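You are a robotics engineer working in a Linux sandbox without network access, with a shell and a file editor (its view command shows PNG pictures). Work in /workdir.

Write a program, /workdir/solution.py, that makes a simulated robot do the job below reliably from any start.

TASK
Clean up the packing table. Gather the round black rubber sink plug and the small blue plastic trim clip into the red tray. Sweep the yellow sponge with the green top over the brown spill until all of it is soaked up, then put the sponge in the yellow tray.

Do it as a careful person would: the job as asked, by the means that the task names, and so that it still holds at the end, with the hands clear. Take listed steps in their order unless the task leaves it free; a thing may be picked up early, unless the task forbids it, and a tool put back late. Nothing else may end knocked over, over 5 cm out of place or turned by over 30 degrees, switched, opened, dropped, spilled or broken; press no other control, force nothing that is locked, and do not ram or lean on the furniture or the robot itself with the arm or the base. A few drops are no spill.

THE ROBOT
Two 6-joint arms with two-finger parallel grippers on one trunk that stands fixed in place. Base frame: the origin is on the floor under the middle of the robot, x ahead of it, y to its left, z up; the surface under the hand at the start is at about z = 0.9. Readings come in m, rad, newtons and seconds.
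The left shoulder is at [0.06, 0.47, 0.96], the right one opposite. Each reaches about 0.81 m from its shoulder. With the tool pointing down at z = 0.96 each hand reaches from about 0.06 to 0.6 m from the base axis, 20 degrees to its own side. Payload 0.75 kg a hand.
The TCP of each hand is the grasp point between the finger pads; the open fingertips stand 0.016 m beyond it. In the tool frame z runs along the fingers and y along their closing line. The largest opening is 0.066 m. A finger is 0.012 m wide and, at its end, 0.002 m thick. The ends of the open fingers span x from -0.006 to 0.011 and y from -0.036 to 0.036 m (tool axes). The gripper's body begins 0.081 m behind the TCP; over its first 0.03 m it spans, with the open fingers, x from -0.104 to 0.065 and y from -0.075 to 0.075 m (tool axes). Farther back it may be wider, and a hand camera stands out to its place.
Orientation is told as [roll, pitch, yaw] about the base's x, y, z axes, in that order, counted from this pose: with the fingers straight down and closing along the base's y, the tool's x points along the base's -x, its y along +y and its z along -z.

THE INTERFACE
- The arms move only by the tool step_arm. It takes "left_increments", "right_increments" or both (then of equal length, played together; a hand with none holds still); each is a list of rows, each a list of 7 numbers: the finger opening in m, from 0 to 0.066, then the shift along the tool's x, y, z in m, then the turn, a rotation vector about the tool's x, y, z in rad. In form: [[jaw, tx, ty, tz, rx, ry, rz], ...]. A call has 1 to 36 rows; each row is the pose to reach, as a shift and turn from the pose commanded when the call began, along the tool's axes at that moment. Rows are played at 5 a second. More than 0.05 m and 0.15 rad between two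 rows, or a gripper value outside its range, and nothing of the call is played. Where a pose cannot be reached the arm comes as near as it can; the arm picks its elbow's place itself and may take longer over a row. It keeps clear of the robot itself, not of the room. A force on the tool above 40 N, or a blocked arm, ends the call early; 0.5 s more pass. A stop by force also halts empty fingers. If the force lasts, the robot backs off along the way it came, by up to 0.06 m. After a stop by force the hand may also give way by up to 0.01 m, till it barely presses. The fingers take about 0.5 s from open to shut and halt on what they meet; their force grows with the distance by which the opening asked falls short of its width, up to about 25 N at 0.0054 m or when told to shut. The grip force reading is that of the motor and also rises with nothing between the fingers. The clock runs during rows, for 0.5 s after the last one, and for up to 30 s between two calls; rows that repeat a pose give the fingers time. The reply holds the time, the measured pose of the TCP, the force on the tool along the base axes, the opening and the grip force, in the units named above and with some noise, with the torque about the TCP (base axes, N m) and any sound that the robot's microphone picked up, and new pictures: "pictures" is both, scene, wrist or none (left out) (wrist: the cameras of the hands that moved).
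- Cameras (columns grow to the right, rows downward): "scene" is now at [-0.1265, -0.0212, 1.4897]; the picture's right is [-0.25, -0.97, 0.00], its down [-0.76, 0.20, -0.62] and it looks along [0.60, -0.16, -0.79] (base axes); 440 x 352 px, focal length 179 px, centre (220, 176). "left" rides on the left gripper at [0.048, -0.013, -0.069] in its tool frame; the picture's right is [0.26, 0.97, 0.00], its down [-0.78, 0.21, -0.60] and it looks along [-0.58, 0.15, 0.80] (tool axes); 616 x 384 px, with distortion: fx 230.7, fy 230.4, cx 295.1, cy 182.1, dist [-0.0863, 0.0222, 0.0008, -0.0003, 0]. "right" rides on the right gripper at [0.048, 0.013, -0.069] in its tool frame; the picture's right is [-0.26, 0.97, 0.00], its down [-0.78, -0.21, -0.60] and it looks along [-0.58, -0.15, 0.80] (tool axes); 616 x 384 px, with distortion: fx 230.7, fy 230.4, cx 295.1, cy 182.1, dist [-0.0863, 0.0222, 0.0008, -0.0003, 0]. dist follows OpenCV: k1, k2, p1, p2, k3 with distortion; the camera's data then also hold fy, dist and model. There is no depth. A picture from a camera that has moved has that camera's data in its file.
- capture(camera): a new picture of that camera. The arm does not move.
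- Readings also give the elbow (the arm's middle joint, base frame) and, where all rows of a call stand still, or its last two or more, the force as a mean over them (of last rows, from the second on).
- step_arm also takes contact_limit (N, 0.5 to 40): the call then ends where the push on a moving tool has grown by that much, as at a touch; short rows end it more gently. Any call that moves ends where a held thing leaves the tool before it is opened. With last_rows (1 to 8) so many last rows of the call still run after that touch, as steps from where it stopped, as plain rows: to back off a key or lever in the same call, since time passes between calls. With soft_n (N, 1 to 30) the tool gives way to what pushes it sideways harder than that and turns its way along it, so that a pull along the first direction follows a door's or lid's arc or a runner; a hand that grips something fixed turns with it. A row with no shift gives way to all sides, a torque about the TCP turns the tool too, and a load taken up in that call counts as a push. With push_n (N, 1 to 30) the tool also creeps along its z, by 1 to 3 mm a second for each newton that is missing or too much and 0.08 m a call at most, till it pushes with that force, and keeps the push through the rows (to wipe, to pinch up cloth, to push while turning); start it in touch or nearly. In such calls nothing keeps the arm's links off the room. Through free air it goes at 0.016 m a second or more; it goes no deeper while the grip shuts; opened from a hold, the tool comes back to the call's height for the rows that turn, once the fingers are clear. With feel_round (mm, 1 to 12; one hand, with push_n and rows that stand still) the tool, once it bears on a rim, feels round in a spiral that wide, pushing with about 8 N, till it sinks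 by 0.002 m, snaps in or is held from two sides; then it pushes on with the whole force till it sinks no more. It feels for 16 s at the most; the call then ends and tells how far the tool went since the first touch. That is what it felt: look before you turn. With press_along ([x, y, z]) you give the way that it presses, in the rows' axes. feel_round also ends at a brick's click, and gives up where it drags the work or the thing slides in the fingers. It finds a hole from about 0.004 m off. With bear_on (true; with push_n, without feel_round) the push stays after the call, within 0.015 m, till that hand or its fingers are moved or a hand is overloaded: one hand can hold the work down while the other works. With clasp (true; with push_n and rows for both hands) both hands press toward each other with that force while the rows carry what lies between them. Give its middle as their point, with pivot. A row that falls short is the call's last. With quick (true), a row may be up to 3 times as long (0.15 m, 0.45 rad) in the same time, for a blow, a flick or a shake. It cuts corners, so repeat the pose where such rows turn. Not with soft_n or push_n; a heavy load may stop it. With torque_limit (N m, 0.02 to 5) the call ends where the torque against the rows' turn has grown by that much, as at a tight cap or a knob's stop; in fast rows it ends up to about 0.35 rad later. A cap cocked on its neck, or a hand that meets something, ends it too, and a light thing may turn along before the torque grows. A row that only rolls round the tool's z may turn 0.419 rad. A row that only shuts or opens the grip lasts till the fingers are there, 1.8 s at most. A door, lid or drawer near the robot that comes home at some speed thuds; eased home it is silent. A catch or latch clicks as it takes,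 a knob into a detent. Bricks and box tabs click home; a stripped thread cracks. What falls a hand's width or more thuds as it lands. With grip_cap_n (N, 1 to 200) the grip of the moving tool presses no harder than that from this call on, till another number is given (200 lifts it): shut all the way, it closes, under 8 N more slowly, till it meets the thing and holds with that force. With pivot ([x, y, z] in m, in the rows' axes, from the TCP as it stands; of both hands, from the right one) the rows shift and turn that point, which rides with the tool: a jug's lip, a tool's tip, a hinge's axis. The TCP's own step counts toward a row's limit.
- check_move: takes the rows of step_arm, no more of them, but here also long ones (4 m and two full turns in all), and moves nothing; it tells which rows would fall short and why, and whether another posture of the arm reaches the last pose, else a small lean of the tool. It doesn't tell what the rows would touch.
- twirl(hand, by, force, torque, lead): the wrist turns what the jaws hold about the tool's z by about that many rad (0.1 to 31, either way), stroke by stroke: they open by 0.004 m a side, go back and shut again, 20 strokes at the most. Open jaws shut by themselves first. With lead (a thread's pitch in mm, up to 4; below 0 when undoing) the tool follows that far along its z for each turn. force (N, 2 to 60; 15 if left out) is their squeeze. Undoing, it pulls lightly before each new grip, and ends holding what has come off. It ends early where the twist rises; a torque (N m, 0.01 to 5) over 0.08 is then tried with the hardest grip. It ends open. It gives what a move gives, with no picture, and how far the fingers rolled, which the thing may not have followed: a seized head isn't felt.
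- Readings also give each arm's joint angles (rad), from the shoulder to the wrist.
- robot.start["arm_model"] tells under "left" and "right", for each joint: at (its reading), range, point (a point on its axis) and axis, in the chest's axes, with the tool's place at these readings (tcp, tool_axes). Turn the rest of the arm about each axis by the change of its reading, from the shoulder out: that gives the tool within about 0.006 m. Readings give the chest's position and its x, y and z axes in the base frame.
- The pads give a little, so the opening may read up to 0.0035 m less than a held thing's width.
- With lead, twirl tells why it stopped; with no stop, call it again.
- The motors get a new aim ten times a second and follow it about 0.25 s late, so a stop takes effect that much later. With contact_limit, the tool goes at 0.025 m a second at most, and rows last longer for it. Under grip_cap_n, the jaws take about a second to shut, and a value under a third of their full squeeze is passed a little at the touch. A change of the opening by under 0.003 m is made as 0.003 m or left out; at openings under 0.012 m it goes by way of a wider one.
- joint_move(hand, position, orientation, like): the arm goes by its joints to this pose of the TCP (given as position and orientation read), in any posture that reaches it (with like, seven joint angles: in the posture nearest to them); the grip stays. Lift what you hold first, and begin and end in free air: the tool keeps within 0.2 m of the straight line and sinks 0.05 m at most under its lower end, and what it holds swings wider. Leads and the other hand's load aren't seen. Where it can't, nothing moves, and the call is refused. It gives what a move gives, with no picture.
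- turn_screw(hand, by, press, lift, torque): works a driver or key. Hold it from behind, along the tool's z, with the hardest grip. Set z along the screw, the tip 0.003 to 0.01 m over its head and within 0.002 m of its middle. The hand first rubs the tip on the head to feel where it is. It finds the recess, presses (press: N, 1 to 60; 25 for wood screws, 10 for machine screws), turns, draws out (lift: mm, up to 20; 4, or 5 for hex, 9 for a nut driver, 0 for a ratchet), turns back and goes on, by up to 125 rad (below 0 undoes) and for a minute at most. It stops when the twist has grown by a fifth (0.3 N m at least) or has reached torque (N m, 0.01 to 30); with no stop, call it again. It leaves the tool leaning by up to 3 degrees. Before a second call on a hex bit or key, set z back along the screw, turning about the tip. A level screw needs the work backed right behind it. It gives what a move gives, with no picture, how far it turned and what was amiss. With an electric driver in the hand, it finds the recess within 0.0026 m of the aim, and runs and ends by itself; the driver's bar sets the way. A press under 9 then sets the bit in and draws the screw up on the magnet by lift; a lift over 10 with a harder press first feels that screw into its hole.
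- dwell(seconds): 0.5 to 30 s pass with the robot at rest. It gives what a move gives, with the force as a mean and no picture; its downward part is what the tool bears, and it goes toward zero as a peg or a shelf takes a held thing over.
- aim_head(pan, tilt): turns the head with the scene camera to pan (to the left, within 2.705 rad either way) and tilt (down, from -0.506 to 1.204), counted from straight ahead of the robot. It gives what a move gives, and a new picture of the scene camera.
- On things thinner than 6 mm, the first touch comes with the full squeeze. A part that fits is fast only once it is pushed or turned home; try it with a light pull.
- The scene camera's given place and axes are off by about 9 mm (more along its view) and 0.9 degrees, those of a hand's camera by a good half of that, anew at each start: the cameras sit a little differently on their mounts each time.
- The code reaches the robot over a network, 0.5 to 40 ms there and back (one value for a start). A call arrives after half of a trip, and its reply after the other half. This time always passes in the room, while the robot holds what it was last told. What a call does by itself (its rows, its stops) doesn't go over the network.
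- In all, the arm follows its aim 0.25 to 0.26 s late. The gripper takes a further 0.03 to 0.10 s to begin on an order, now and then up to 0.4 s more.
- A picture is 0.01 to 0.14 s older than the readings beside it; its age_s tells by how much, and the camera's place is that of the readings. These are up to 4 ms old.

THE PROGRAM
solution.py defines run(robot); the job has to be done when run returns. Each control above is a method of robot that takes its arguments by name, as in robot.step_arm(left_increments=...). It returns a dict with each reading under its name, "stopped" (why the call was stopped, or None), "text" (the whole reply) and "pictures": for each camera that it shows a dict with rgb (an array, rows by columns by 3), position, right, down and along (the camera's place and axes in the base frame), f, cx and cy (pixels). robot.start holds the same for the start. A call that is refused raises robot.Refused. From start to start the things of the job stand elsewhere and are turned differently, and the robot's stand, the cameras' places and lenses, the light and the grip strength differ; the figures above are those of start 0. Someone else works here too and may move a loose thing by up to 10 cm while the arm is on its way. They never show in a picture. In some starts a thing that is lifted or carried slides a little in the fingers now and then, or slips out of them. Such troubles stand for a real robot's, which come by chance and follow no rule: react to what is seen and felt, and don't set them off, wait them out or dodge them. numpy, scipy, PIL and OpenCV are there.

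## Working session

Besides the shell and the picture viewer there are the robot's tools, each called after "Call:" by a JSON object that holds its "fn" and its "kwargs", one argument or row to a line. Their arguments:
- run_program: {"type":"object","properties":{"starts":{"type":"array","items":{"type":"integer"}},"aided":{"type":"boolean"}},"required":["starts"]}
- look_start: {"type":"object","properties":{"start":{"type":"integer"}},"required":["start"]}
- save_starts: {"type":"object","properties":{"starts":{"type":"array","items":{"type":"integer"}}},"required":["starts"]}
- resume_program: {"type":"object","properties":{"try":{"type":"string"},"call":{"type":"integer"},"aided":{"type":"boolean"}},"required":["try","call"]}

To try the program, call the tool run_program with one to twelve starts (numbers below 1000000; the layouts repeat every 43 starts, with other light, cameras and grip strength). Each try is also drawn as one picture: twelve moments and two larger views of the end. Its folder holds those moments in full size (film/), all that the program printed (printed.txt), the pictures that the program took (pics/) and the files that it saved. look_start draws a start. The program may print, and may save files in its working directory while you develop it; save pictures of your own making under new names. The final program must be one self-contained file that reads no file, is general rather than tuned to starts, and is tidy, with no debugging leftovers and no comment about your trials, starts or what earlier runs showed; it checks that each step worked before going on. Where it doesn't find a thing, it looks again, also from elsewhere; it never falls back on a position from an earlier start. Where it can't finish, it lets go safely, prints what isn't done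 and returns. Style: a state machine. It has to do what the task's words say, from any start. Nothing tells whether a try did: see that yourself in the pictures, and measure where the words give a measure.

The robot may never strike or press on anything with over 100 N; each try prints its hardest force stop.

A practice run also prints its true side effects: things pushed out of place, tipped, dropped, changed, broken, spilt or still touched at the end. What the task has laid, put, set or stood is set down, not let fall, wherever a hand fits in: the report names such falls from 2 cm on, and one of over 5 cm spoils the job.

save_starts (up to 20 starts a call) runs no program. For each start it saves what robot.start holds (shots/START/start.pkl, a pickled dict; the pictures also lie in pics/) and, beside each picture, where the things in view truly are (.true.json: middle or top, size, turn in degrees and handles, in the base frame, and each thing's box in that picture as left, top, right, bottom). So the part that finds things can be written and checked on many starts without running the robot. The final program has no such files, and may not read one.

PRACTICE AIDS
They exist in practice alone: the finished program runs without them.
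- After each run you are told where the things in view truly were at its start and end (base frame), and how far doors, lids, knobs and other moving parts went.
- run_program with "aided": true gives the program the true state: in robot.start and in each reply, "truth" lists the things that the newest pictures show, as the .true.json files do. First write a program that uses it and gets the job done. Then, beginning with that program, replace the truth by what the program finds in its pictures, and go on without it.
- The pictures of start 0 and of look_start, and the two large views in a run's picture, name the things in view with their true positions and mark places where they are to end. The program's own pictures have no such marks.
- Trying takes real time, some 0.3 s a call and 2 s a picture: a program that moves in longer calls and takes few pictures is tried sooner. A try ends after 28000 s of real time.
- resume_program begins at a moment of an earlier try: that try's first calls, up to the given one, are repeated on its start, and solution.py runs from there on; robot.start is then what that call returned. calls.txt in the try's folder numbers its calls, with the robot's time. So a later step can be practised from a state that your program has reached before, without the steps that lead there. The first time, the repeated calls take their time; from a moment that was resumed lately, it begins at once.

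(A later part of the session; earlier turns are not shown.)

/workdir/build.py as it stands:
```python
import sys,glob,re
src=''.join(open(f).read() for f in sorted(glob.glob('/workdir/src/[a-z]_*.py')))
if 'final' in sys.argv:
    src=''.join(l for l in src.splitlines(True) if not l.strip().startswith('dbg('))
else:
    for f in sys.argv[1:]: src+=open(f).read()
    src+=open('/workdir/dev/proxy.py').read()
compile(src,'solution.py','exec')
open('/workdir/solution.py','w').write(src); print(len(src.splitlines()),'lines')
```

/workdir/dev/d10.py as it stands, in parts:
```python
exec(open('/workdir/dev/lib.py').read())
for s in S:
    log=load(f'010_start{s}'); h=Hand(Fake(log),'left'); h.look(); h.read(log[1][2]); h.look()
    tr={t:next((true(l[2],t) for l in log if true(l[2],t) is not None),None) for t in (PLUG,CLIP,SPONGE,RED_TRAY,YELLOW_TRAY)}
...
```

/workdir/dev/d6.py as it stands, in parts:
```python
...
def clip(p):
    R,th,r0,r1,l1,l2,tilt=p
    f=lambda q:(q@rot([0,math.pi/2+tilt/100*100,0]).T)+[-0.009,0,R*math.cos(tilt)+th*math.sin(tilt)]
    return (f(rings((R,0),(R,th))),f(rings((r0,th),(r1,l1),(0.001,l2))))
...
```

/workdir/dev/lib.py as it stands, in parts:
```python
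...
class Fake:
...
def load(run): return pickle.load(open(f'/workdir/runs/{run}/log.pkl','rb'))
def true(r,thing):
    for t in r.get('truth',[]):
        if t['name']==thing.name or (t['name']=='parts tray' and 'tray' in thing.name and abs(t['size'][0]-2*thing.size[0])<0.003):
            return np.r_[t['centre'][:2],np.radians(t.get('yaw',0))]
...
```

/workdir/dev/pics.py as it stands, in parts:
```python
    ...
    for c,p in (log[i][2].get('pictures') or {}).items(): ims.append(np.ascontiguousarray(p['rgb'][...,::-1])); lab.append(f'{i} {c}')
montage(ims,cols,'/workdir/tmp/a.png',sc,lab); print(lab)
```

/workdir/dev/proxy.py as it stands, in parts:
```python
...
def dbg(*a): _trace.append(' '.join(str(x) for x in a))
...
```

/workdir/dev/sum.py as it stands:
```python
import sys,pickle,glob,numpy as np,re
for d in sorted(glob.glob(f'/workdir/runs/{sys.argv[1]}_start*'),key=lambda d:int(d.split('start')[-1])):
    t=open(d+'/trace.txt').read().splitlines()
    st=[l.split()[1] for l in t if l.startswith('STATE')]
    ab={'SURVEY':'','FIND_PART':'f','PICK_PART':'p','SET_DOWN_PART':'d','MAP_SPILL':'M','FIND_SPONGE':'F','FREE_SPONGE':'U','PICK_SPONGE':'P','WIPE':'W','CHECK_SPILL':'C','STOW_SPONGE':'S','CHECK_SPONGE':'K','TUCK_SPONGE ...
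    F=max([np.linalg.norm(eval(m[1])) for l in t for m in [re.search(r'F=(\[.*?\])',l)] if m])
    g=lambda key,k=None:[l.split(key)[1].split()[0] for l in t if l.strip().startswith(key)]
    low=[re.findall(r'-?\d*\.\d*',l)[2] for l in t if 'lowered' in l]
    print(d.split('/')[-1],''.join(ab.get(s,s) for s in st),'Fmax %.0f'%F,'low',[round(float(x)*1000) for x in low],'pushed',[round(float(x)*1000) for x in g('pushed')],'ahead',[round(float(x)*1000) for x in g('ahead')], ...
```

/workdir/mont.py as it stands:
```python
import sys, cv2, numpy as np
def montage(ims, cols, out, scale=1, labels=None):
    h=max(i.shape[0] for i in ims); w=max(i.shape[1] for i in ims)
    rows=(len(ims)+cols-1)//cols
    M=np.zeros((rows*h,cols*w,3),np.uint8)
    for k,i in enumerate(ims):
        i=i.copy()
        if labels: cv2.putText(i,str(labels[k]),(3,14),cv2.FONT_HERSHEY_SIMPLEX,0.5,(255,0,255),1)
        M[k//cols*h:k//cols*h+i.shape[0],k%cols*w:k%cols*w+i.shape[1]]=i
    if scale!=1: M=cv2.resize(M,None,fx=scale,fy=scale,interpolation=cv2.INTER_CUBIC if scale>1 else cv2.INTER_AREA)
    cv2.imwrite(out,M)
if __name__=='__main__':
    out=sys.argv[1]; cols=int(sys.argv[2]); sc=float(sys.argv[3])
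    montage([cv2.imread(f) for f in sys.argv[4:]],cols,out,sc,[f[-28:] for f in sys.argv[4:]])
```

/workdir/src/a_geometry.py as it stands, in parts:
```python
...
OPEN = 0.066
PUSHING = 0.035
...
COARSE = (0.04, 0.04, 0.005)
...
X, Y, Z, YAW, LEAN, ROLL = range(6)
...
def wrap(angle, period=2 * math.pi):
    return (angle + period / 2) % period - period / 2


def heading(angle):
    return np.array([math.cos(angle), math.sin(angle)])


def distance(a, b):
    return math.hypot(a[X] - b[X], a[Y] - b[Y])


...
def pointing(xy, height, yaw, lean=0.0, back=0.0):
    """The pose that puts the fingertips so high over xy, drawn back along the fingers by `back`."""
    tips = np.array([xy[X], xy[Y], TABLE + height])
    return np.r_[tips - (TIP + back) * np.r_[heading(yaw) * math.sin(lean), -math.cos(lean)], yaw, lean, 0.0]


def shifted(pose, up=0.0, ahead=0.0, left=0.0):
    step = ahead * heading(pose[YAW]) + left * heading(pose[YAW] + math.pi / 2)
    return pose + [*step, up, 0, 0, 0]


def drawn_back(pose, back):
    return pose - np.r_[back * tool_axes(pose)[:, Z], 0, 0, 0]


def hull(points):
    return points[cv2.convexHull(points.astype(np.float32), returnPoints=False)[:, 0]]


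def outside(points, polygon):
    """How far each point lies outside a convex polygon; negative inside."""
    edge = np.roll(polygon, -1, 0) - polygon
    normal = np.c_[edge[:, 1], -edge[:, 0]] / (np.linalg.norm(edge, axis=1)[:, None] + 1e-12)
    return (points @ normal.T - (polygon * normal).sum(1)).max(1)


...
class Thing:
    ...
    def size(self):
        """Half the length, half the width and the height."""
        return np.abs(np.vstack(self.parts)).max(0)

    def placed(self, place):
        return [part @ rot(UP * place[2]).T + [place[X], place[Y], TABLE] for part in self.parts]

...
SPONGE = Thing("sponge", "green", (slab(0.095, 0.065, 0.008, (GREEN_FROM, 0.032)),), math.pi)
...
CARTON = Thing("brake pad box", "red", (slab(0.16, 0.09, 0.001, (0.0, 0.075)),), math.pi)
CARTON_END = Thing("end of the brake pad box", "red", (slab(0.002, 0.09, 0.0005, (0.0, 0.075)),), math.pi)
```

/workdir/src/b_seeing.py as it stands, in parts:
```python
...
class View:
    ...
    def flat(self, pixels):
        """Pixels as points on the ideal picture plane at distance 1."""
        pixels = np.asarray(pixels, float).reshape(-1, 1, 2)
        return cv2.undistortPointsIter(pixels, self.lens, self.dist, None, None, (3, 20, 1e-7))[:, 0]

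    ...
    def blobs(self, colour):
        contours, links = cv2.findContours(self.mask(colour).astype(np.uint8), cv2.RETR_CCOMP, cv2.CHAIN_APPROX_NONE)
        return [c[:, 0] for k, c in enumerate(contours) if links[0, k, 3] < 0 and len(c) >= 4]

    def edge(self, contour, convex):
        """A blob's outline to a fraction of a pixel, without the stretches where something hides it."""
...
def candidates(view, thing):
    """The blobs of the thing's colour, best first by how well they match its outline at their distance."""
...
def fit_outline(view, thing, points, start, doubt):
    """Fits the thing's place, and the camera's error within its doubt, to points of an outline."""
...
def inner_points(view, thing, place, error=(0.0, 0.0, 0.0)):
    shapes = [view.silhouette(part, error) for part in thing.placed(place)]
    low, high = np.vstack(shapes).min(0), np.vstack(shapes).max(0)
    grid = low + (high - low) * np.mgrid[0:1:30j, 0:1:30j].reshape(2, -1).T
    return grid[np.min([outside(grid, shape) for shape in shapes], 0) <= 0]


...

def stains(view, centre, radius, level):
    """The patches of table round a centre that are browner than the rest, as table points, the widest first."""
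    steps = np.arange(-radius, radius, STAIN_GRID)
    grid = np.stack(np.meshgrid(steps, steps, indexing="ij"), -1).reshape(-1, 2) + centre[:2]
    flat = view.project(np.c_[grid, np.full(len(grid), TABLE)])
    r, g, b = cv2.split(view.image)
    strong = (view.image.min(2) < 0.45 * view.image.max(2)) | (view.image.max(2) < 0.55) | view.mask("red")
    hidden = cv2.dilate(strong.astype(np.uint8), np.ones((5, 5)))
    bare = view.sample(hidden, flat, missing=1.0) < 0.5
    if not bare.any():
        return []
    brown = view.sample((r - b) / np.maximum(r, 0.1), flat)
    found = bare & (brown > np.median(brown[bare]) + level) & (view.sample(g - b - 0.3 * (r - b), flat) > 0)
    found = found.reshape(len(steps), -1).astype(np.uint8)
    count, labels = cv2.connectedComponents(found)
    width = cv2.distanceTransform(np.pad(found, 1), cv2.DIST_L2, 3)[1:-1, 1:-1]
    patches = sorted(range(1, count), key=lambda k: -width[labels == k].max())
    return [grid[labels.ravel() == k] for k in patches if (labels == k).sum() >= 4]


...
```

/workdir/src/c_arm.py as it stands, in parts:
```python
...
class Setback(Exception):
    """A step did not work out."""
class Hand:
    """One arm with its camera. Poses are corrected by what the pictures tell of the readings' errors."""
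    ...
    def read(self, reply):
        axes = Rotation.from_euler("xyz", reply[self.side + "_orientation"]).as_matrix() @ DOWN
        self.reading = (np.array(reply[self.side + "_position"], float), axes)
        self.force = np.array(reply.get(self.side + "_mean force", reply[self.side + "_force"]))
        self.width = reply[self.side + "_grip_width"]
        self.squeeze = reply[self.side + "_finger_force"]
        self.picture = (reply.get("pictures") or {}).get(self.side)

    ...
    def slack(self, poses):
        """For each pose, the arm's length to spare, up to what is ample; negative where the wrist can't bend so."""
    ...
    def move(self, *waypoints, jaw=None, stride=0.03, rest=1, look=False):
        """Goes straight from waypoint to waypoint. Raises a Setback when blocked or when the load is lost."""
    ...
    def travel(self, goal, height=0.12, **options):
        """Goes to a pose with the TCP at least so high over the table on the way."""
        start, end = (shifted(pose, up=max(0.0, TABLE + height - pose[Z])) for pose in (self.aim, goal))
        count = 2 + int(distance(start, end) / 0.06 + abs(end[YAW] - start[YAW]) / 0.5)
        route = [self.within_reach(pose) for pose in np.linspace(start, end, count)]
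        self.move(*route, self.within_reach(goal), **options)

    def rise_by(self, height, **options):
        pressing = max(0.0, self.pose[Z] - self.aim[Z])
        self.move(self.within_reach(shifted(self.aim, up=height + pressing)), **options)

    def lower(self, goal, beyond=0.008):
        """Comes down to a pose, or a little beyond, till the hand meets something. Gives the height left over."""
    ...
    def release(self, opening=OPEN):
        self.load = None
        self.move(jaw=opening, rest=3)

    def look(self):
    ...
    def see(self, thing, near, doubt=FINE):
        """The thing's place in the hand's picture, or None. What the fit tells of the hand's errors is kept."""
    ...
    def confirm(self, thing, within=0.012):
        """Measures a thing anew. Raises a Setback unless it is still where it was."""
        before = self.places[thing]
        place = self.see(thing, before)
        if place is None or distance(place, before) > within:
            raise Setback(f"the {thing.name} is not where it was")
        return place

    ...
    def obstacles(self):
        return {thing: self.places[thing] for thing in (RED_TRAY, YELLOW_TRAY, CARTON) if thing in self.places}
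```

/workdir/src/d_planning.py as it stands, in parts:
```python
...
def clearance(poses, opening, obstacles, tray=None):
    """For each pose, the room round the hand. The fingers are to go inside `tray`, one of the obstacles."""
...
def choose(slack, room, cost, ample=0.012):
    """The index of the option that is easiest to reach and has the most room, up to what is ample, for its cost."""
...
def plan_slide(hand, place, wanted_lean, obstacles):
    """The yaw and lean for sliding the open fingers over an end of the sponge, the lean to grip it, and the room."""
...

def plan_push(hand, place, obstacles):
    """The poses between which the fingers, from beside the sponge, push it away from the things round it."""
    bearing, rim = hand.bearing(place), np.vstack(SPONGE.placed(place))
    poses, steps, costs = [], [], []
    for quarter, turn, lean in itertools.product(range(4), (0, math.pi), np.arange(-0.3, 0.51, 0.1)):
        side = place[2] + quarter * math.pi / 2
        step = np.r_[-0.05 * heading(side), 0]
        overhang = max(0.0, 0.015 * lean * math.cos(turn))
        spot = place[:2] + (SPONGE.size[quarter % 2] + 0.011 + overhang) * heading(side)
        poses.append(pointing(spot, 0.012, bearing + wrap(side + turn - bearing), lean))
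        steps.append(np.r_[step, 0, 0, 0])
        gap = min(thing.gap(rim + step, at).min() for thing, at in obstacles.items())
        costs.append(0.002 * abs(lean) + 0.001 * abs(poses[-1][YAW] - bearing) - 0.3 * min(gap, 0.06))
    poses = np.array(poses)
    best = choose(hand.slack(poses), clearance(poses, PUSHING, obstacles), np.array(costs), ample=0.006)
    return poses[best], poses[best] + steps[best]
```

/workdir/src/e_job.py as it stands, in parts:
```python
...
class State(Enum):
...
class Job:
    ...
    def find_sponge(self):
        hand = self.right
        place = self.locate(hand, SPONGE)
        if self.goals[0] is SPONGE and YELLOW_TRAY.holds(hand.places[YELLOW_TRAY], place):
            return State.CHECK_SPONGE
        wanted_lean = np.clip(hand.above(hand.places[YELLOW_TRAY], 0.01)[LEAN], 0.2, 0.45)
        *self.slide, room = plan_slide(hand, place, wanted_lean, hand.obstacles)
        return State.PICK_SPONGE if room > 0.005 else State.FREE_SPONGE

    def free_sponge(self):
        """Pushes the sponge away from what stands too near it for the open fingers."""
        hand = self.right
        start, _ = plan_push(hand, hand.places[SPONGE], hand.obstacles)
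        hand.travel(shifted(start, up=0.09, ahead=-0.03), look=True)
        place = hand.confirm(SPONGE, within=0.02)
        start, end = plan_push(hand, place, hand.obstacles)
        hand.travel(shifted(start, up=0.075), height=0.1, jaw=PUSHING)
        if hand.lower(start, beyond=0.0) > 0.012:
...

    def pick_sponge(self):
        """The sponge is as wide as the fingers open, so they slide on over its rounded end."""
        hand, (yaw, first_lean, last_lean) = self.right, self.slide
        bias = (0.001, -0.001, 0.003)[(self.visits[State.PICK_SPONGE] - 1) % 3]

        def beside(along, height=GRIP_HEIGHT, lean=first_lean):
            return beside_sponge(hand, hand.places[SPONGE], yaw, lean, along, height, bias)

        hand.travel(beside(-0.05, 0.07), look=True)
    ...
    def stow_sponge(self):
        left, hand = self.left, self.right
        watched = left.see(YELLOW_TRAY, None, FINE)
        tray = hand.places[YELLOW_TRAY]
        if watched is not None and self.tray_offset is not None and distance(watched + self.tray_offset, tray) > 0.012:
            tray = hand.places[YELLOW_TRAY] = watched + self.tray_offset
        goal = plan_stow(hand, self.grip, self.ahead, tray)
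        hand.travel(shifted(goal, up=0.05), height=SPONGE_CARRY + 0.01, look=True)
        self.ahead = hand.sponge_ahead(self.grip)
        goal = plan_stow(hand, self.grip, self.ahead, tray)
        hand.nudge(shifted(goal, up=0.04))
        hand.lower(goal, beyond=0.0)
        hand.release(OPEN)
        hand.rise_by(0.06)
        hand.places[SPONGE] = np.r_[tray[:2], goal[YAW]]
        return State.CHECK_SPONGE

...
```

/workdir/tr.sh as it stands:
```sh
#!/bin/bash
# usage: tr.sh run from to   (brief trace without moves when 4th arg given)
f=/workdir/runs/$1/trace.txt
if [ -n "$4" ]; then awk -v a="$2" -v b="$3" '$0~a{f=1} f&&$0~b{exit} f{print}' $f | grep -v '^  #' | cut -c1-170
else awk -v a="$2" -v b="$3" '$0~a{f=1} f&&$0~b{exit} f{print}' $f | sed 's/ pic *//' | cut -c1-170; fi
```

```bash
cd /workdir; python3 dev/sum.py 014; grep -B14 -A22 'SETBACK the trim clip slipped' runs/014_start0/trace.txt | sed 's/ pic *//' | cut -c1-175; grep -B12 -A3 'SETBACK the fingers pushed' runs/014_start1/trace.txt | sed 's/ pic *//' | cut -c1-175; ./tr.sh 014_start2 'STATE STOW' 'STATE WITH'
```

```text
014_start0 fpdfpdfMFUFPWCSK. Fmax 33 low [3, 7, 2, -2, -1] pushed [4] ahead [37, 7, 6, 6] rem ['0'] intray ['[ 0.0026 -0.0017]']
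014_start1 fpdfpdMFUFUFUFPFPWCSK. Fmax 32 low [2, 0, 2, 2, 1, 0, -2, -2] pushed [10, 3] ahead [44, 38, 10, 11, 11] rem ['0'] intray ['[0.0048 0.0045]']
014_start2 fpfpdfpdMFPWCSK. Fmax 34 low [3, 4, 8, 4, 0] pushed [3] ahead [36, 6, 5, 5] rem ['0'] intray ['[-0.0221  0.0042]']
014_start4 fpfpdfpdMFPWCSK. Fmax 31 low [3, 8, 1, 6, 1] pushed [1] ahead [34, 9, 9, 9] rem ['0'] intray ['[ 0.0063 -0.001 ]']
  #36 l t=63.8 n=3 p=[0.4897, 0.2442, 0.9233] o=[0.028, 0.0, -0.068] F=[3.63, -2.63, 5.32] w=0.0415 ff=0.1
  #37 l t=64.9 n=3 p=[0.4894, 0.2444, 0.9181] o=[0.026, 0.011, -0.067] F=[-3.68, 1.13, 3.48] w=0.0415 ff=0.1
  #38 l t=66.0 n=3 p=[0.4905, 0.2441, 0.9166] o=[0.024, 0.007, -0.068] F=[4.03, -2.17, 10.28] w=0.0411 ff=0.1
  #39 l t=66.9 n=2 p=[0.4905, 0.2441, 0.9165] o=[0.023, 0.007, -0.068] F=[2.7, -2.2, 8.7] w=0.0411 ff=0.1
    lowered, off [ 0.001   0.0001  0.0023  0.0005  0.0011 -0.0082]
  #40 l t=68.2 n=3 p=[0.4903, 0.2427, 0.9166] o=[0.021, 0.005, -0.068] F=[2.55, -1.77, 7.31] w=0.0194 ff=25.3
STATE SET_DOWN_PART
  #41 l t=72.5 n=19 p=[0.3025, 0.0532, 0.9739] o=[0.028, 0.047, -1.042] F=[-9.25, 17.08, -5.46] w=0.0194 ff=25.4
    fit red tray [0.3181 0.0192 1.514 ] err [0.7 0.5] -0.0047 match 0.30 misfit 0.34 shown 0.49 belied 0.07
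    see red tray [0.3181 0.0192 1.514 ] twist [-1.1  0.2  0. ] rise -0.0028
    choose: slack 0.0300 room 0.0068 cost -0.0154
  #42 l t=75.6 n=9 p=[0.3269, 0.0422, 0.9744] o=[0.009, 0.035, -1.623] F=[1.7, -3.3, 7.0] w=0.0194 ff=25.2
  #43 l t=76.5 n=2 p=[0.3278, 0.0432, 0.9641] o=[0.0, 0.028, -1.63] F=[1.9, -6.3, 6.0] w=0.0194 ff=25.2
  #44 l t=78.0 n=3 p=[0.3271, 0.0434, 0.9518] o=[-0.002, 0.023, -1.63] F=[4.16, -8.1, 4.84] w=0.0 ff=13.3stopped in row 3 (left hand): the held thing left the tool; the comman
SETBACK the trim clip slipped out of the fingers
  #45 l t=79.5 n=3 p=[0.3269, 0.0435, 0.9518] o=[-0.004, 0.023, -1.63] F=[-1.04, 1.57, -0.9] w=0.0061 ff=0.1
  #46 l t=80.6 n=3 p=[0.3266, 0.0439, 0.9945] o=[-0.009, 0.033, -1.629] F=[-3.7, 6.9, -7.6] w=0.0061 ff=0.2
  #47 l t=82.3 n=2 p=[0.3267, 0.0437, 0.9949] o=[-0.008, 0.031, -1.63] F=[3.09, -4.62, 2.91] w=0.066 ff=0.1
STATE FIND_PART
  #48 l t=84.6 n=9 p=[0.3071, 0.0402, 1.0751] o=[0.012, -0.102, -1.056] F=[5.56, -9.27, 0.22] w=0.066 ff=0.1
    fit red tray [ 0.3165  0.0172 -0.048 ] err [-1.4 -0.2] 0.006 match 0.84 misfit 0.23 shown 0.81 belied 0.02
    see red tray [ 0.3165  0.0172 -0.048 ] twist [-2.5  0.   0. ] rise 0.0032
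    in tray trim clip [(array([0.281 , 0.0242, 4.7124]), 0.7)]
STATE MAP_SPILL
  #49 l t=89.5 n=21 p=[0.2203, 0.4713, 1.1149] o=[0.019, 0.005, -0.503] F=[8.1, -0.19, 6.01] w=0.066 ff=0.0
  #50 aim_head {'pan': 0.0, 'tilt': 0.8}
  #51 l t=95.6 n=23 p=[0.3334, -0.042, 1.051] o=[0.023, -0.412, -1.086] F=[-9.54, 19.64, -9.0] w=0.066 ff=0.0
    spill left [ 0.3717 -0.1146] [0.07  0.082] 1112
  #52 l t=99.2 n=15 p=[0.3325, 0.2686, 1.0942] o=[0.011, 0.037, -1.002] F=[9.75, -8.45, 4.04] w=0.066 ff=0.1
    fit yellow tray [ 0.6391 -0.1405  1.4048] err [ 0.7 -1.5] -0.0031 match 0.95 misfit 0.16 shown 0.85 belied 0.15
    see yellow tray [ 0.6391 -0.1405  1.4048] twist [-1.8 -1.5  0. ] rise 0.0001
  #53 r t=103.6 n=19 p=[0.5662, -0.1692, 1.0664] o=[0.014, -0.456, 0.531] F=[-21.11, -13.11, -10.67] w=0.066 ff=0.1
    calibrate right 1 [ 0.0006 -0.0003 -0.0007] 0.0001
    fit yellow tray [ 0.646  -0.135   1.3608] err [-0.6 -2.9] 0.0059 match 0.67 misfit 0.14 shown 0.43 belied 0.30
    see yellow tray [ 0.646  -0.135   1.3608] twist [-0.6 -2.9  0. ] rise 0.0059
  #54 r t=105.6 n=7 p=[0.5904, -0.1696, 0.9833] o=[0.047, -0.462, 0.499] F=[4.35, 3.08, 6.78] w=0.066 ff=0.1
    calibrate right 2 [ 0.001  -0.0004 -0.0003] 0.0001
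    see sponge [ 0.3415 -0.2576  0.0831] twist [ 3.  -0.7 -0. ] rise 0.0027
  #119 r t=202.7 n=2 p=[0.2804, -0.2636, 0.9275] o=[-0.047, -0.183, 0.094] F=[-8.6, -8.2, -2.2] w=0.0659 ff=0.0
    fit sponge [ 0.3413 -0.259   0.085 ] err [0.1 0.6] 0.0004 match 0.72 misfit 0.24 shown 0.83 belied 0.03
    see sponge [ 0.3413 -0.259   0.085 ] twist [ 3.1 -0.1 -0. ] rise 0.0032
  #120 r t=203.8 n=2 p=[0.2834, -0.2626, 0.9262] o=[-0.05, -0.19, 0.096] F=[-7.1, -7.2, -1.0] w=0.0659 ff=0.0
  #121 r t=204.7 n=2 p=[0.2892, -0.2615, 0.9275] o=[-0.052, -0.196, 0.094] F=[-9.0, -8.7, -0.9] w=0.0659 ff=0.1
  #122 r t=205.6 n=2 p=[0.2981, -0.2603, 0.9276] o=[-0.057, -0.195, 0.093] F=[-9.0, -7.5, -2.9] w=0.0659 ff=0.0
  #123 r t=206.5 n=2 p=[0.3045, -0.2639, 0.927] o=[-0.061, -0.194, 0.103] F=[-9.1, -6.8, -0.6] w=0.0659 ff=0.2
  #124 r t=207.2 n=1 p=[0.3047, -0.2638, 0.9271] o=[-0.061, -0.194, 0.103] F=[-8.69, -7.13, -0.49] w=0.0659 ff=0.1
    ahead 0.0437576762848391 0.04577764042082147
    pushed 0.010074268846246022
  #125 r t=208.3 n=3 p=[0.2642, -0.2636, 0.9258] o=[-0.054, -0.188, 0.096] F=[9.6, 9.1, -2.2] w=0.0659 ff=0.0
SETBACK the fingers pushed the sponge away
  #126 r t=209.7 n=4 p=[0.2625, -0.2674, 0.9922] o=[-0.065, -0.181, 0.099] F=[-0.6, 1.1, -8.3] w=0.0659 ff=0.1
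STATE FIND_SPONGE
  #127 r t=212.0 n=9 p=[0.3391, -0.2619, 1.0857] o=[-0.033, 0.025, 0.639] F=[-10.45, -7.05, -8.23] w=0.0659 ff=0.1
STATE STOW_SPONGE
    fit yellow tray [ 0.6296 -0.1556  0.85  ] err [0.1 0.2] 0.0017 match 0.96 misfit 0.31 shown 0.99 belied 0.01
    see yellow tray [ 0.6296 -0.1556  0.85  ] twist [-0.5  0.5  0. ] rise 0.0103
    choose: slack 0.0300 room 0.0095 cost 0.0005
  #106 r t=204.4 n=13 p=[0.601, -0.1616, 0.9848] o=[-0.094, -0.442, 0.826] F=[-23.37, -11.96, -7.1] w=0.0475 ff=5.1
    ahead 0.005453207750395345 0.018782319272339476
    choose: slack 0.0300 room 0.0095 cost 0.0005
  #107 r t=205.4 n=2 p=[0.603, -0.1622, 0.9743] o=[-0.086, -0.386, 0.826] F=[-28.2, -16.5, -8.5] w=0.0475 ff=4.8
  #108 r t=206.6 n=3 p=[0.6036, -0.1621, 0.9687] o=[-0.084, -0.386, 0.82] F=[-0.78, -0.45, 4.25] w=0.0475 ff=4.6
  #109 r t=207.7 n=3 p=[0.602, -0.1627, 0.9532] o=[-0.079, -0.375, 0.819] F=[9.67, 5.66, 6.17] w=0.0475 ff=4.3
  #110 r t=208.8 n=3 p=[0.6017, -0.1627, 0.9396] o=[-0.078, -0.377, 0.82] F=[13.15, 7.7, 5.41] w=0.0475 ff=4.9
  #111 r t=209.9 n=3 p=[0.6033, -0.163, 0.9374] o=[-0.084, -0.382, 0.824] F=[12.25, 6.73, 5.49] w=0.0475 ff=5.0
  #112 r t=211.0 n=3 p=[0.6034, -0.1628, 0.9342] o=[-0.086, -0.384, 0.822] F=[10.98, 5.57, 5.58] w=0.0475 ff=5.2
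    lowered, off [ 0.001  -0.0002 -0.0003 -0.0006 -0.0001 -0.0024]
  #113 r t=212.4 n=3 p=[0.6028, -0.1631, 0.9324] o=[-0.084, -0.381, 0.822] F=[12.01, 6.65, 5.7] w=0.0656 ff=0.2
  #114 r t=213.7 n=4 p=[0.6022, -0.1628, 0.9683] o=[-0.092, -0.414, 0.827] F=[-1.9, -0.3, -9.3] w=0.0656 ff=0.0
STATE CHECK_SPONGE
  #115 r t=215.6 n=7 p=[0.5661, -0.1821, 1.0071] o=[-0.066, -0.337, 0.55] F=[20.17, 11.56, 1.82] w=0.0656 ff=0.0
    fit sponge [ 0.6228 -0.1735  0.8024] err [-2.2 -2.4] -0.0012 match 0.83 misfit 0.30 shown 0.98 belied 0.02
    sponge top [ 0.6228 -0.1735  0.932 ] in tray [-0.0221  0.0042] normal [ 0.0421 -0.038   0.9984]
```

```bash
cd /workdir; cat > dev/truth.py <<'EOF'
import pickle,sys
log=pickle.load(open(f'/workdir/runs/{sys.argv[1]}/log.pkl','rb')); lo,hi=int(sys.argv[2]),int(sys.argv[3]); name=sys.argv[4]; last=None
for i,(n,k,r) in list(enumerate(log))[lo:hi+1]:
    t=[(t['centre'],t.get('yaw'),t.get('tilt'),t.get('top_z')) for t in r.get('truth',[]) if name in t['name']]
    if t!=last: print(i,t)
    last=t
EOF
python3 dev/truth.py 014_start2 104 117 sponge; ./tr.sh 014_start1 'STATE FIND_SPONGE' 'STATE PICK_SPONGE' | grep -v 'fit \|calib' | cut -c1-135; python3 dev/truth.py 014_start1 60 115 sponge
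```

```text
104 [([0.385, -0.289, 0.947], None, None, 0.964)]
106 [([0.609, -0.159, 0.975], None, None, 0.994)]
107 [([0.61, -0.159, 0.963], None, None, 0.981)]
108 [([0.611, -0.159, 0.958], None, None, 0.975)]
109 [([0.609, -0.16, 0.942], None, None, 0.96)]
110 [([0.609, -0.16, 0.929], None, None, 0.946)]
111 [([0.61, -0.16, 0.926], None, None, 0.944)]
112 [([0.611, -0.16, 0.923], None, None, 0.941)]
113 [([0.61, -0.161, 0.92], None, None, 0.936)]
114 [([0.615, -0.165, 0.931], None, None, 0.958)]
115 [([0.621, -0.176, 0.92], None, None, 0.936)]
STATE FIND_SPONGE
  #66 r t=120.1 n=11 p=[0.4177, -0.2301, 1.0744] o=[-0.037, 0.054, 0.597] F=[16.83, 12.36, 6.15] w=0.0659 ff=0.1
    see sponge [ 0.4284 -0.2403  0.5511] twist [ 3.9 -1.5 -0. ] rise 0.0040
    choose: slack 0.0300 room -0.0182 cost 0.0000
STATE FREE_SPONGE
    choose: slack 0.0300 room 0.0031 cost -0.0153
  #67 r t=125.5 n=23 p=[0.4348, -0.2521, 1.0128] o=[-0.065, -0.534, -0.988] F=[-12.1, -12.1, -4.2] w=0.0659 ff=0.0
    see sponge [ 0.4235 -0.2508  0.5396] twist [ 3.2 -2.3  0. ] rise -0.0005
    choose: slack 0.0300 room 0.0213 cost -0.0040
  #68 r t=130.9 n=23 p=[0.4729, -0.2227, 1.0054] o=[-0.015, 0.06, 0.536] F=[-18.23, -10.34, -6.96] w=0.0349 ff=0.0
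  #69 r t=132.0 n=3 p=[0.4755, -0.2211, 1.0] o=[-0.026, 0.054, 0.539] F=[0.79, 0.1, 4.83] w=0.0349 ff=0.2
  #70 r t=133.2 n=3 p=[0.4731, -0.2209, 0.9892] o=[-0.031, 0.068, 0.539] F=[3.48, 1.24, 6.36] w=0.0349 ff=0.2
  #71 r t=134.3 n=3 p=[0.474, -0.2203, 0.9804] o=[-0.03, 0.065, 0.541] F=[3.46, 0.83, 6.15] w=0.0349 ff=0.2
  #72 r t=135.4 n=3 p=[0.4733, -0.2199, 0.9687] o=[-0.03, 0.063, 0.541] F=[3.96, 2.15, 5.94] w=0.0349 ff=0.2
  #73 r t=136.5 n=3 p=[0.4729, -0.2193, 0.9596] o=[-0.025, 0.063, 0.537] F=[0.3, 0.71, 4.41] w=0.0349 ff=0.0
  #74 r t=137.6 n=3 p=[0.4747, -0.2198, 0.95] o=[-0.025, 0.059, 0.537] F=[1.99, 2.06, 6.18] w=0.0349 ff=0.0
  #75 r t=138.7 n=3 p=[0.4729, -0.2211, 0.9407] o=[-0.024, 0.065, 0.539] F=[2.93, 2.33, 6.34] w=0.0349 ff=0.0
  #76 r t=139.8 n=3 p=[0.4738, -0.2211, 0.9327] o=[-0.028, 0.063, 0.54] F=[2.89, 1.74, 6.18] w=0.0349 ff=0.1
  #77 r t=140.9 n=3 p=[0.4742, -0.2208, 0.9291] o=[-0.028, 0.063, 0.54] F=[2.98, 2.03, 6.6] w=0.0349 ff=0.0
    lowered, off [ 0.0005 -0.      0.0006  0.0015  0.0004 -0.0005]
  #78 r t=142.7 n=6 p=[0.4335, -0.2464, 0.9165] o=[-0.028, 0.078, 0.532] F=[16.9, 10.1, 3.8] w=0.0349 ff=0.5
  #79 r t=143.6 n=2 p=[0.4383, -0.2433, 0.923] o=[-0.028, 0.072, 0.534] F=[-14.1, -9.0, -2.3] w=0.0349 ff=0.0
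  #80 r t=144.9 n=4 p=[0.4391, -0.2438, 0.9892] o=[-0.028, 0.108, 0.538] F=[-0.5, 0.8, -7.9] w=0.0349 ff=0.0
  #81 r t=145.8 n=1 p=[0.4392, -0.2434, 0.9898] o=[-0.028, 0.106, 0.538] F=[-0.89, 0.32, -8.22] w=0.0659 ff=0.1
STATE FIND_SPONGE
  #82 r t=147.7 n=7 p=[0.3858, -0.2752, 1.0815] o=[-0.023, 0.079, 0.539] F=[14.05, 7.98, 4.57] w=0.0659 ff=0.0
    see sponge [ 0.38   -0.2701  0.5296] twist [ 2.9 -1.7  0. ] rise 0.0031
    choose: slack 0.0300 room -0.0159 cost 0.0021
STATE FREE_SPONGE
    choose: slack 0.0300 room 0.0099 cost -0.0035
  #83 r t=149.8 n=7 p=[0.3019, -0.315, 1.0153] o=[-0.016, -0.136, 0.527] F=[11.7, 6.4, 5.0] w=0.0659 ff=0.0
    see sponge [ 0.3769 -0.2646  0.5333] twist [ 2.8 -1.1 -0. ] rise 0.0035
    choose: slack 0.0300 room 0.0069 cost -0.0053
  #84 r t=151.7 n=5 p=[0.3218, -0.2954, 1.002] o=[-0.023, -0.065, 0.536] F=[-8.27, -7.29, -5.72] w=0.0349 ff=0.1
  #85 r t=152.8 n=3 p=[0.3269, -0.2932, 0.9955] o=[-0.026, -0.064, 0.536] F=[-2.83, -0.73, 3.16] w=0.0349 ff=0.1
  #86 r t=153.9 n=3 p=[0.3265, -0.2957, 0.9867] o=[-0.035, -0.063, 0.536] F=[1.38, 0.1, 6.09] w=0.0349 ff=0.0
  #87 r t=155.0 n=3 p=[0.3258, -0.296, 0.9761] o=[-0.035, -0.061, 0.538] F=[0.72, 0.16, 6.38] w=0.0349 ff=0.0
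  #88 r t=156.1 n=3 p=[0.3261, -0.2954, 0.9644] o=[-0.035, -0.058, 0.536] F=[1.09, -0.06, 5.65] w=0.0349 ff=0.0
  #89 r t=157.2 n=3 p=[0.325, -0.2952, 0.9536] o=[-0.035, -0.054, 0.536] F=[0.74, -0.39, 6.16] w=0.0349 ff=0.0
  #90 r t=158.3 n=3 p=[0.325, -0.2949, 0.9443] o=[-0.033, -0.054, 0.536] F=[1.47, -0.33, 6.17] w=0.0349 ff=0.0
  #91 r t=159.5 n=3 p=[0.3251, -0.295, 0.9353] o=[-0.033, -0.063, 0.536] F=[0.37, 1.12, 6.32] w=0.0349 ff=0.0
  #92 r t=160.6 n=3 p=[0.3241, -0.2955, 0.9279] o=[-0.032, -0.063, 0.536] F=[0.81, 1.07, 5.98] w=0.0349 ff=0.1
  #93 r t=161.7 n=3 p=[0.325, -0.2951, 0.9247] o=[-0.031, -0.061, 0.538] F=[1.06, 0.7, 6.58] w=0.0349 ff=0.3
    lowered, off [-0.0002  0.0001  0.0003  0.0019  0.0028  0.0021]
  #94 r t=163.6 n=7 p=[0.3647, -0.2711, 0.9224] o=[-0.033, -0.052, 0.537] F=[-11.5, -6.4, -1.6] w=0.0349 ff=0.0
  #95 r t=164.5 n=2 p=[0.3595, -0.2748, 0.916] o=[-0.035, -0.035, 0.538] F=[11.5, 8.5, 2.2] w=0.0349 ff=0.1
  #96 r t=165.8 n=4 p=[0.358, -0.2766, 0.9899] o=[-0.037, -0.021, 0.538] F=[0.7, 1.2, -9.6] w=0.0349 ff=0.1
  #97 r t=166.7 n=1 p=[0.358, -0.2764, 0.9909] o=[-0.037, -0.023, 0.538] F=[2.03, 2.17, -6.87] w=0.0659 ff=0.1
STATE FIND_SPONGE
  #98 r t=168.6 n=7 p=[0.4213, -0.2398, 1.0864] o=[-0.024, 0.037, 0.569] F=[-14.09, -8.56, -8.81] w=0.0659 ff=0.0
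    see sponge [ 0.4226 -0.2451  3.6643] twist [ 3.2 -1.8  0. ] rise 0.0030
    choose: slack 0.0300 room -0.0167 cost 0.0021
STATE FREE_SPONGE
    choose: slack 0.0300 room -0.0007 cost -0.0142
  #99 r t=173.9 n=23 p=[0.4283, -0.2585, 1.0146] o=[-0.063, -0.515, -1.016] F=[-9.1, -8.4, -2.9] w=0.0659 ff=0.1
    see sponge [ 0.4176 -0.2531  0.5087] twist [ 2.9 -2.5  0. ] rise -0.0005
    choose: slack 0.0300 room 0.0173 cost -0.0060
  #100 r t=178.6 n=19 p=[0.4671, -0.2242, 1.0055] o=[-0.012, 0.058, 0.508] F=[-17.42, -10.06, -6.69] w=0.0349 ff=0.1
  #101 r t=179.7 n=3 p=[0.4707, -0.2246, 0.9989] o=[-0.021, 0.056, 0.508] F=[1.76, 0.43, 5.28] w=0.0349 ff=0.2
  #102 r t=180.8 n=3 p=[0.4692, -0.225, 0.9892] o=[-0.024, 0.063, 0.508] F=[2.8, 1.15, 6.08] w=0.0349 ff=0.1
  #103 r t=181.9 n=3 p=[0.4694, -0.2248, 0.9797] o=[-0.025, 0.061, 0.508] F=[2.61, 1.16, 5.69] w=0.0349 ff=0.1
  #104 r t=183.0 n=3 p=[0.4684, -0.2239, 0.9701] o=[-0.025, 0.061, 0.508] F=[2.93, 1.04, 6.12] w=0.0349 ff=0.0
  #105 r t=184.1 n=3 p=[0.4672, -0.2248, 0.9591] o=[-0.025, 0.063, 0.51] F=[2.79, 1.57, 5.98] w=0.0349 ff=0.0
  #106 r t=185.2 n=3 p=[0.4676, -0.2244, 0.9488] o=[-0.025, 0.063, 0.51] F=[2.71, 1.6, 5.77] w=0.0349 ff=0.1
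  #107 r t=186.3 n=3 p=[0.4704, -0.2241, 0.9406] o=[-0.021, 0.063, 0.506] F=[2.87, 2.38, 6.15] w=0.0349 ff=0.0
  #108 r t=187.4 n=3 p=[0.4698, -0.2248, 0.9322] o=[-0.023, 0.059, 0.506] F=[5.83, 2.57, 7.29] w=0.0349 ff=0.0
  #109 r t=188.6 n=3 p=[0.4683, -0.2257, 0.9269] o=[-0.023, 0.063, 0.506] F=[3.54, 1.59, 6.07] w=0.0349 ff=0.1
    lowered, off [-0.0004 -0.0011 -0.0016 -0.0015 -0.0007  0.0009]
  #110 r t=190.5 n=7 p=[0.4253, -0.2492, 0.9164] o=[-0.025, 0.084, 0.502] F=[17.2, 8.9, 3.3] w=0.0353 ff=0.7
  #111 r t=191.4 n=2 p=[0.4306, -0.2453, 0.9229] o=[-0.024, 0.07, 0.505] F=[-14.3, -9.8, -2.9] w=0.0349 ff=0.0
  #112 r t=192.7 n=4 p=[0.4295, -0.2461, 0.9893] o=[-0.026, 0.106, 0.503] F=[1.2, 1.6, -8.1] w=0.0349 ff=0.0
  #113 r t=193.6 n=1 p=[0.4297, -0.2459, 0.9903] o=[-0.026, 0.103, 0.503] F=[-0.39, -0.13, -7.9] w=0.0659 ff=0.1
STATE FIND_SPONGE
  #114 r t=195.5 n=7 p=[0.3777, -0.278, 1.0798] o=[-0.016, 0.08, 0.546] F=[13.42, 9.66, 5.49] w=0.0659 ff=0.0
    see sponge [ 0.3394 -0.2634  0.0865] twist [ 2.9 -2.1  0. ] rise 0.0029
    choose: slack 0.0300 room 0.0339 cost 0.0011
60 [([0.421, -0.244, 0.916], None, None, 0.932)]
76 [([0.42, -0.244, 0.916], None, None, 0.932)]
78 [([0.375, -0.269, 0.916], None, None, 0.932)]
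94 [([0.415, -0.246, 0.916], None, None, 0.932)]
107 [([0.416, -0.246, 0.918], None, None, 0.937)]
108 [([0.417, -0.247, 0.922], None, None, 0.947)]
109 [([0.434, -0.242, 0.949], None, None, 0.998)]
110 [([0.394, -0.265, 0.945], None, None, 0.994)]
111 [([0.389, -0.262, 0.949], None, None, 0.998)]
112 [([0.334, -0.259, 0.916], None, None, 0.932)]
```

```bash
cd /workdir; cat > dev/d11.py <<'EOF'
exec(open('/workdir/dev/lib.py').read())
ims=[]
for s in S:
    log=load(f'010_start{s}'); h=Hand(Fake(log),'right'); h.look()
    n=len(log)-1
    for i in (2,n-3,n-2,n-1,n): h.read(log[i][2]); v=h.look()
    sp=h.see(SPONGE,None,COARSE); v=h.look(); tr=true(log[n][2],CARTON); ts=true(log[n][2],SPONGE)
    im=h.picture['rgb'][...,::-1].copy()
    out=f'{s}'
    for th in (CARTON,CARTON_END):
        c=[b for b in candidates(v,th) if distance(b.place,tr)<0.13]
        if not c: continue
        b=max(c,key=lambda b:len(b.contour)); cv2.polylines(im,[b.contour],True,(255,0,0),1)
        pts=v.edge(b.contour,True); st=tr+[0.01,0.01,0.05]
        if th is CARTON_END: st=st-np.r_[0.08*heading(tr[2]),0]
        f=fit_outline(v,th,v.flat(pts),st,(0.003,0.003,0.001))
        p=f.place if th is CARTON else f.place+np.r_[0.08*heading(f.place[2]),0]
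        out+=f' | {th.name[:3]} {p-tr-np.r_[sp[:2]-ts[:2],0]} {f.misfit:.2f} n={len(pts)}'
    print(out); ims.append(im)
montage(ims,4,'tmp/a.png',0.6)
EOF
python3 dev/d11.py
```

```text
0 | bra [-0.0092  0.0013 -0.0585] 0.15 n=278 | end [-0.0096 -0.0002 -0.08  ] 117.04 n=278
1 | bra [ 0.0162 -0.0003  0.0898] 0.24 n=361 | end [ 0.0137 -0.0005  0.0827] 51.43 n=361
2 | bra [-0.0026 -0.0032 -0.0316] 0.39 n=338 | end [-0.0147  0.0219 -0.05  ] 81.09 n=338
4 | bra [ 0.0004 -0.0001 -0.0054] 0.41 n=301 | end [ 0.     -0.0009 -0.0092] 70.22 n=301
5 | end [-0.0164 -0.0102 -0.0951] 0.12 n=156
6 | bra [ 0.0092 -0.0007  0.0464] 0.10 n=232 | end [ 0.0081 -0.0016  0.0336] 40.44 n=232
7 | bra [ 0.0083 -0.0016  0.032 ] 0.39 n=329 | end [ 0.0051 -0.0011  0.0239] 6.79 n=329
8 | bra [-0.0017 -0.0013 -0.0201] 0.17 n=349 | end [-0.003  -0.002  -0.0256] 59.51 n=349
9 | bra [-0.0026  0.     -0.0091] 0.18 n=242 | end [-0.0036 -0.0005 -0.0218] 30.69 n=242
10 | bra [-0.0025 -0.0014 -0.027 ] 0.14 n=336 | end [-0.0037 -0.002  -0.033 ] 58.25 n=336
11 | bra [ 0.0066 -0.0024  0.0133] 0.48 n=333 | end [ 0.002  -0.0015  0.0073] 17.00 n=333
12 | bra [ 0.0082 -0.0004  0.0443] 0.13 n=298 | end [0.1259 0.0495 1.6154] 11.15 n=298
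```

View /workdir/tmp/a.png

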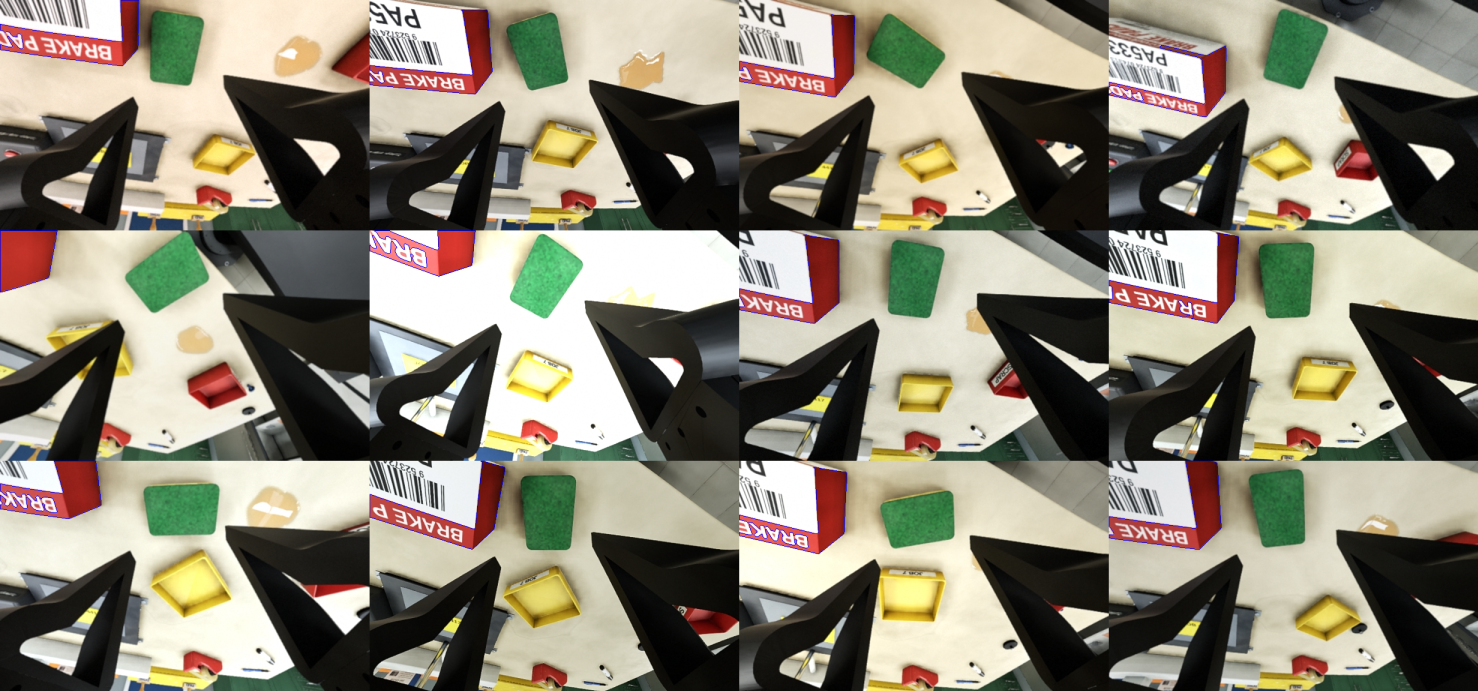

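```bash
cd /workdir; python3 - <<'EOF'
p='src/b_seeing.py'; s=open(p).read()
s=s.replace('''def stains(view''','''def refine_carton(view, place):
    """The carton's place by its red end and bands, where the picture shows enough of them."""
    points = inner_points(view, CARTON, place)
    for contour in sorted(view.blobs("red"), key=len, reverse=True)[:3]:
        edge = view.edge(contour, convex=True)
        if len(edge) > 100 and (outside(points, hull(view.flat(contour))) < 0).mean() > 0.1:
            fit = fit_outline(view, CARTON, view.flat(edge), place, (0.003, 0.003, 0.001))
            dbg('    carton', place, fit.place, round(fit.misfit, 2))
            if fit.misfit < 1.0 and distance(fit.place, place) < 0.05:
                return fit.place
    return place


def stains(view''')
open(p,'w').write(s)

p='src/d_planning.py'; s=open(p).read()
s=s[:s.index('def plan_push(')]+'''def plan_push(hand, place, obstacles):
    """The pose beside the sponge, and the step from it, that push the sponge to where the open fingers have room."""
    bearing = hand.bearing(place)
    poses, steps, costs = [], [], []
    for quarter, length in itertools.product(range(4), (0.045, 0.09)):
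        side = place[2] + quarter * math.pi / 2
        goal = place - [*(length * heading(side)), 0]
        gap = min(thing.gap(np.vstack(SPONGE.placed(goal)), at).min() for thing, at in obstacles.items())
        if gap < 0.005 or goal[X] < min(place[X] - 0.01, 0.36) or distance(goal, hand.shoulder) > 0.6:
            continue
        gain = min(plan_slide(hand, goal, 0.2, obstacles)[-1], 0.012)
        for turn, lean in itertools.product((0, math.pi), np.arange(-0.3, 0.51, 0.1)):
            overhang = max(0.0, 0.02 * lean * math.cos(turn))
            spot = place[:2] + (SPONGE.size[quarter % 2] + 0.014 + overhang) * heading(side)
            poses.append(pointing(spot, 0.014, bearing + wrap(side + turn - bearing), lean))
            steps.append(np.r_[-(length + 0.006) * heading(side), 0, 0, 0, 0])
            costs.append(0.002 * abs(lean) + 0.001 * abs(poses[-1][YAW] - bearing) + 0.05 * length - 0.5 * gain)
    if not poses:
        raise Setback("the sponge is hemmed in")
    poses = np.array(poses)
    best = choose(hand.slack(poses), clearance(poses, PUSHING, obstacles), np.array(costs), ample=0.005)
    return poses[best], steps[best]
'''
open(p,'w').write(s)

p='src/e_job.py'; s=open(p).read()
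a=s.index('        hand = self.right\n        start, _ = plan_push'); b=s.index('    def pick_sponge(')
s=s[:a]+'''        hand = self.right
        place = hand.places[SPONGE]
        start, step = plan_push(hand, place, hand.obstacles)
        hand.travel(drawn_back(shifted(start, up=0.02), 0.07), look=True)
        start[:2] += hand.confirm(SPONGE, within=0.02)[:2] - place[:2]
        hand.travel(shifted(start, up=0.075), height=0.1, jaw=PUSHING)
        if hand.lower(start, beyond=0.0) > 0.012:
            raise Setback("the fingers met something beside the sponge")
        hand.move(shifted(hand.pose, up=0.002) + step, stride=0.01)
        hand.move(hand.aim - 0.012 * step / np.linalg.norm(step))
        hand.rise_by(0.08)
        hand.move(jaw=OPEN)
        hand.places[SPONGE] = hand.places[SPONGE] + [*step[:2], 0]
        return State.FIND_SPONGE

'''+s[b:]
s=s.replace('''        wanted_lean = np.clip(''','''        if CARTON in hand.places:
            hand.places[CARTON] = refine_carton(hand.look(), hand.places[CARTON])
        wanted_lean = np.clip(''')
s=s.replace("room > 0.005 else","room > 0.004 else")
s=s.replace('''        hand.release(OPEN)
        hand.rise_by(0.06)
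''','''        hand.release()
        hand.move(shifted(hand.aim, up=0.026, ahead=-0.03), stride=0.006)
        hand.rise_by(0.04)
''')
open(p,'w').write(s)
EOF
python3 build.py
```

```text
1210 lines
```

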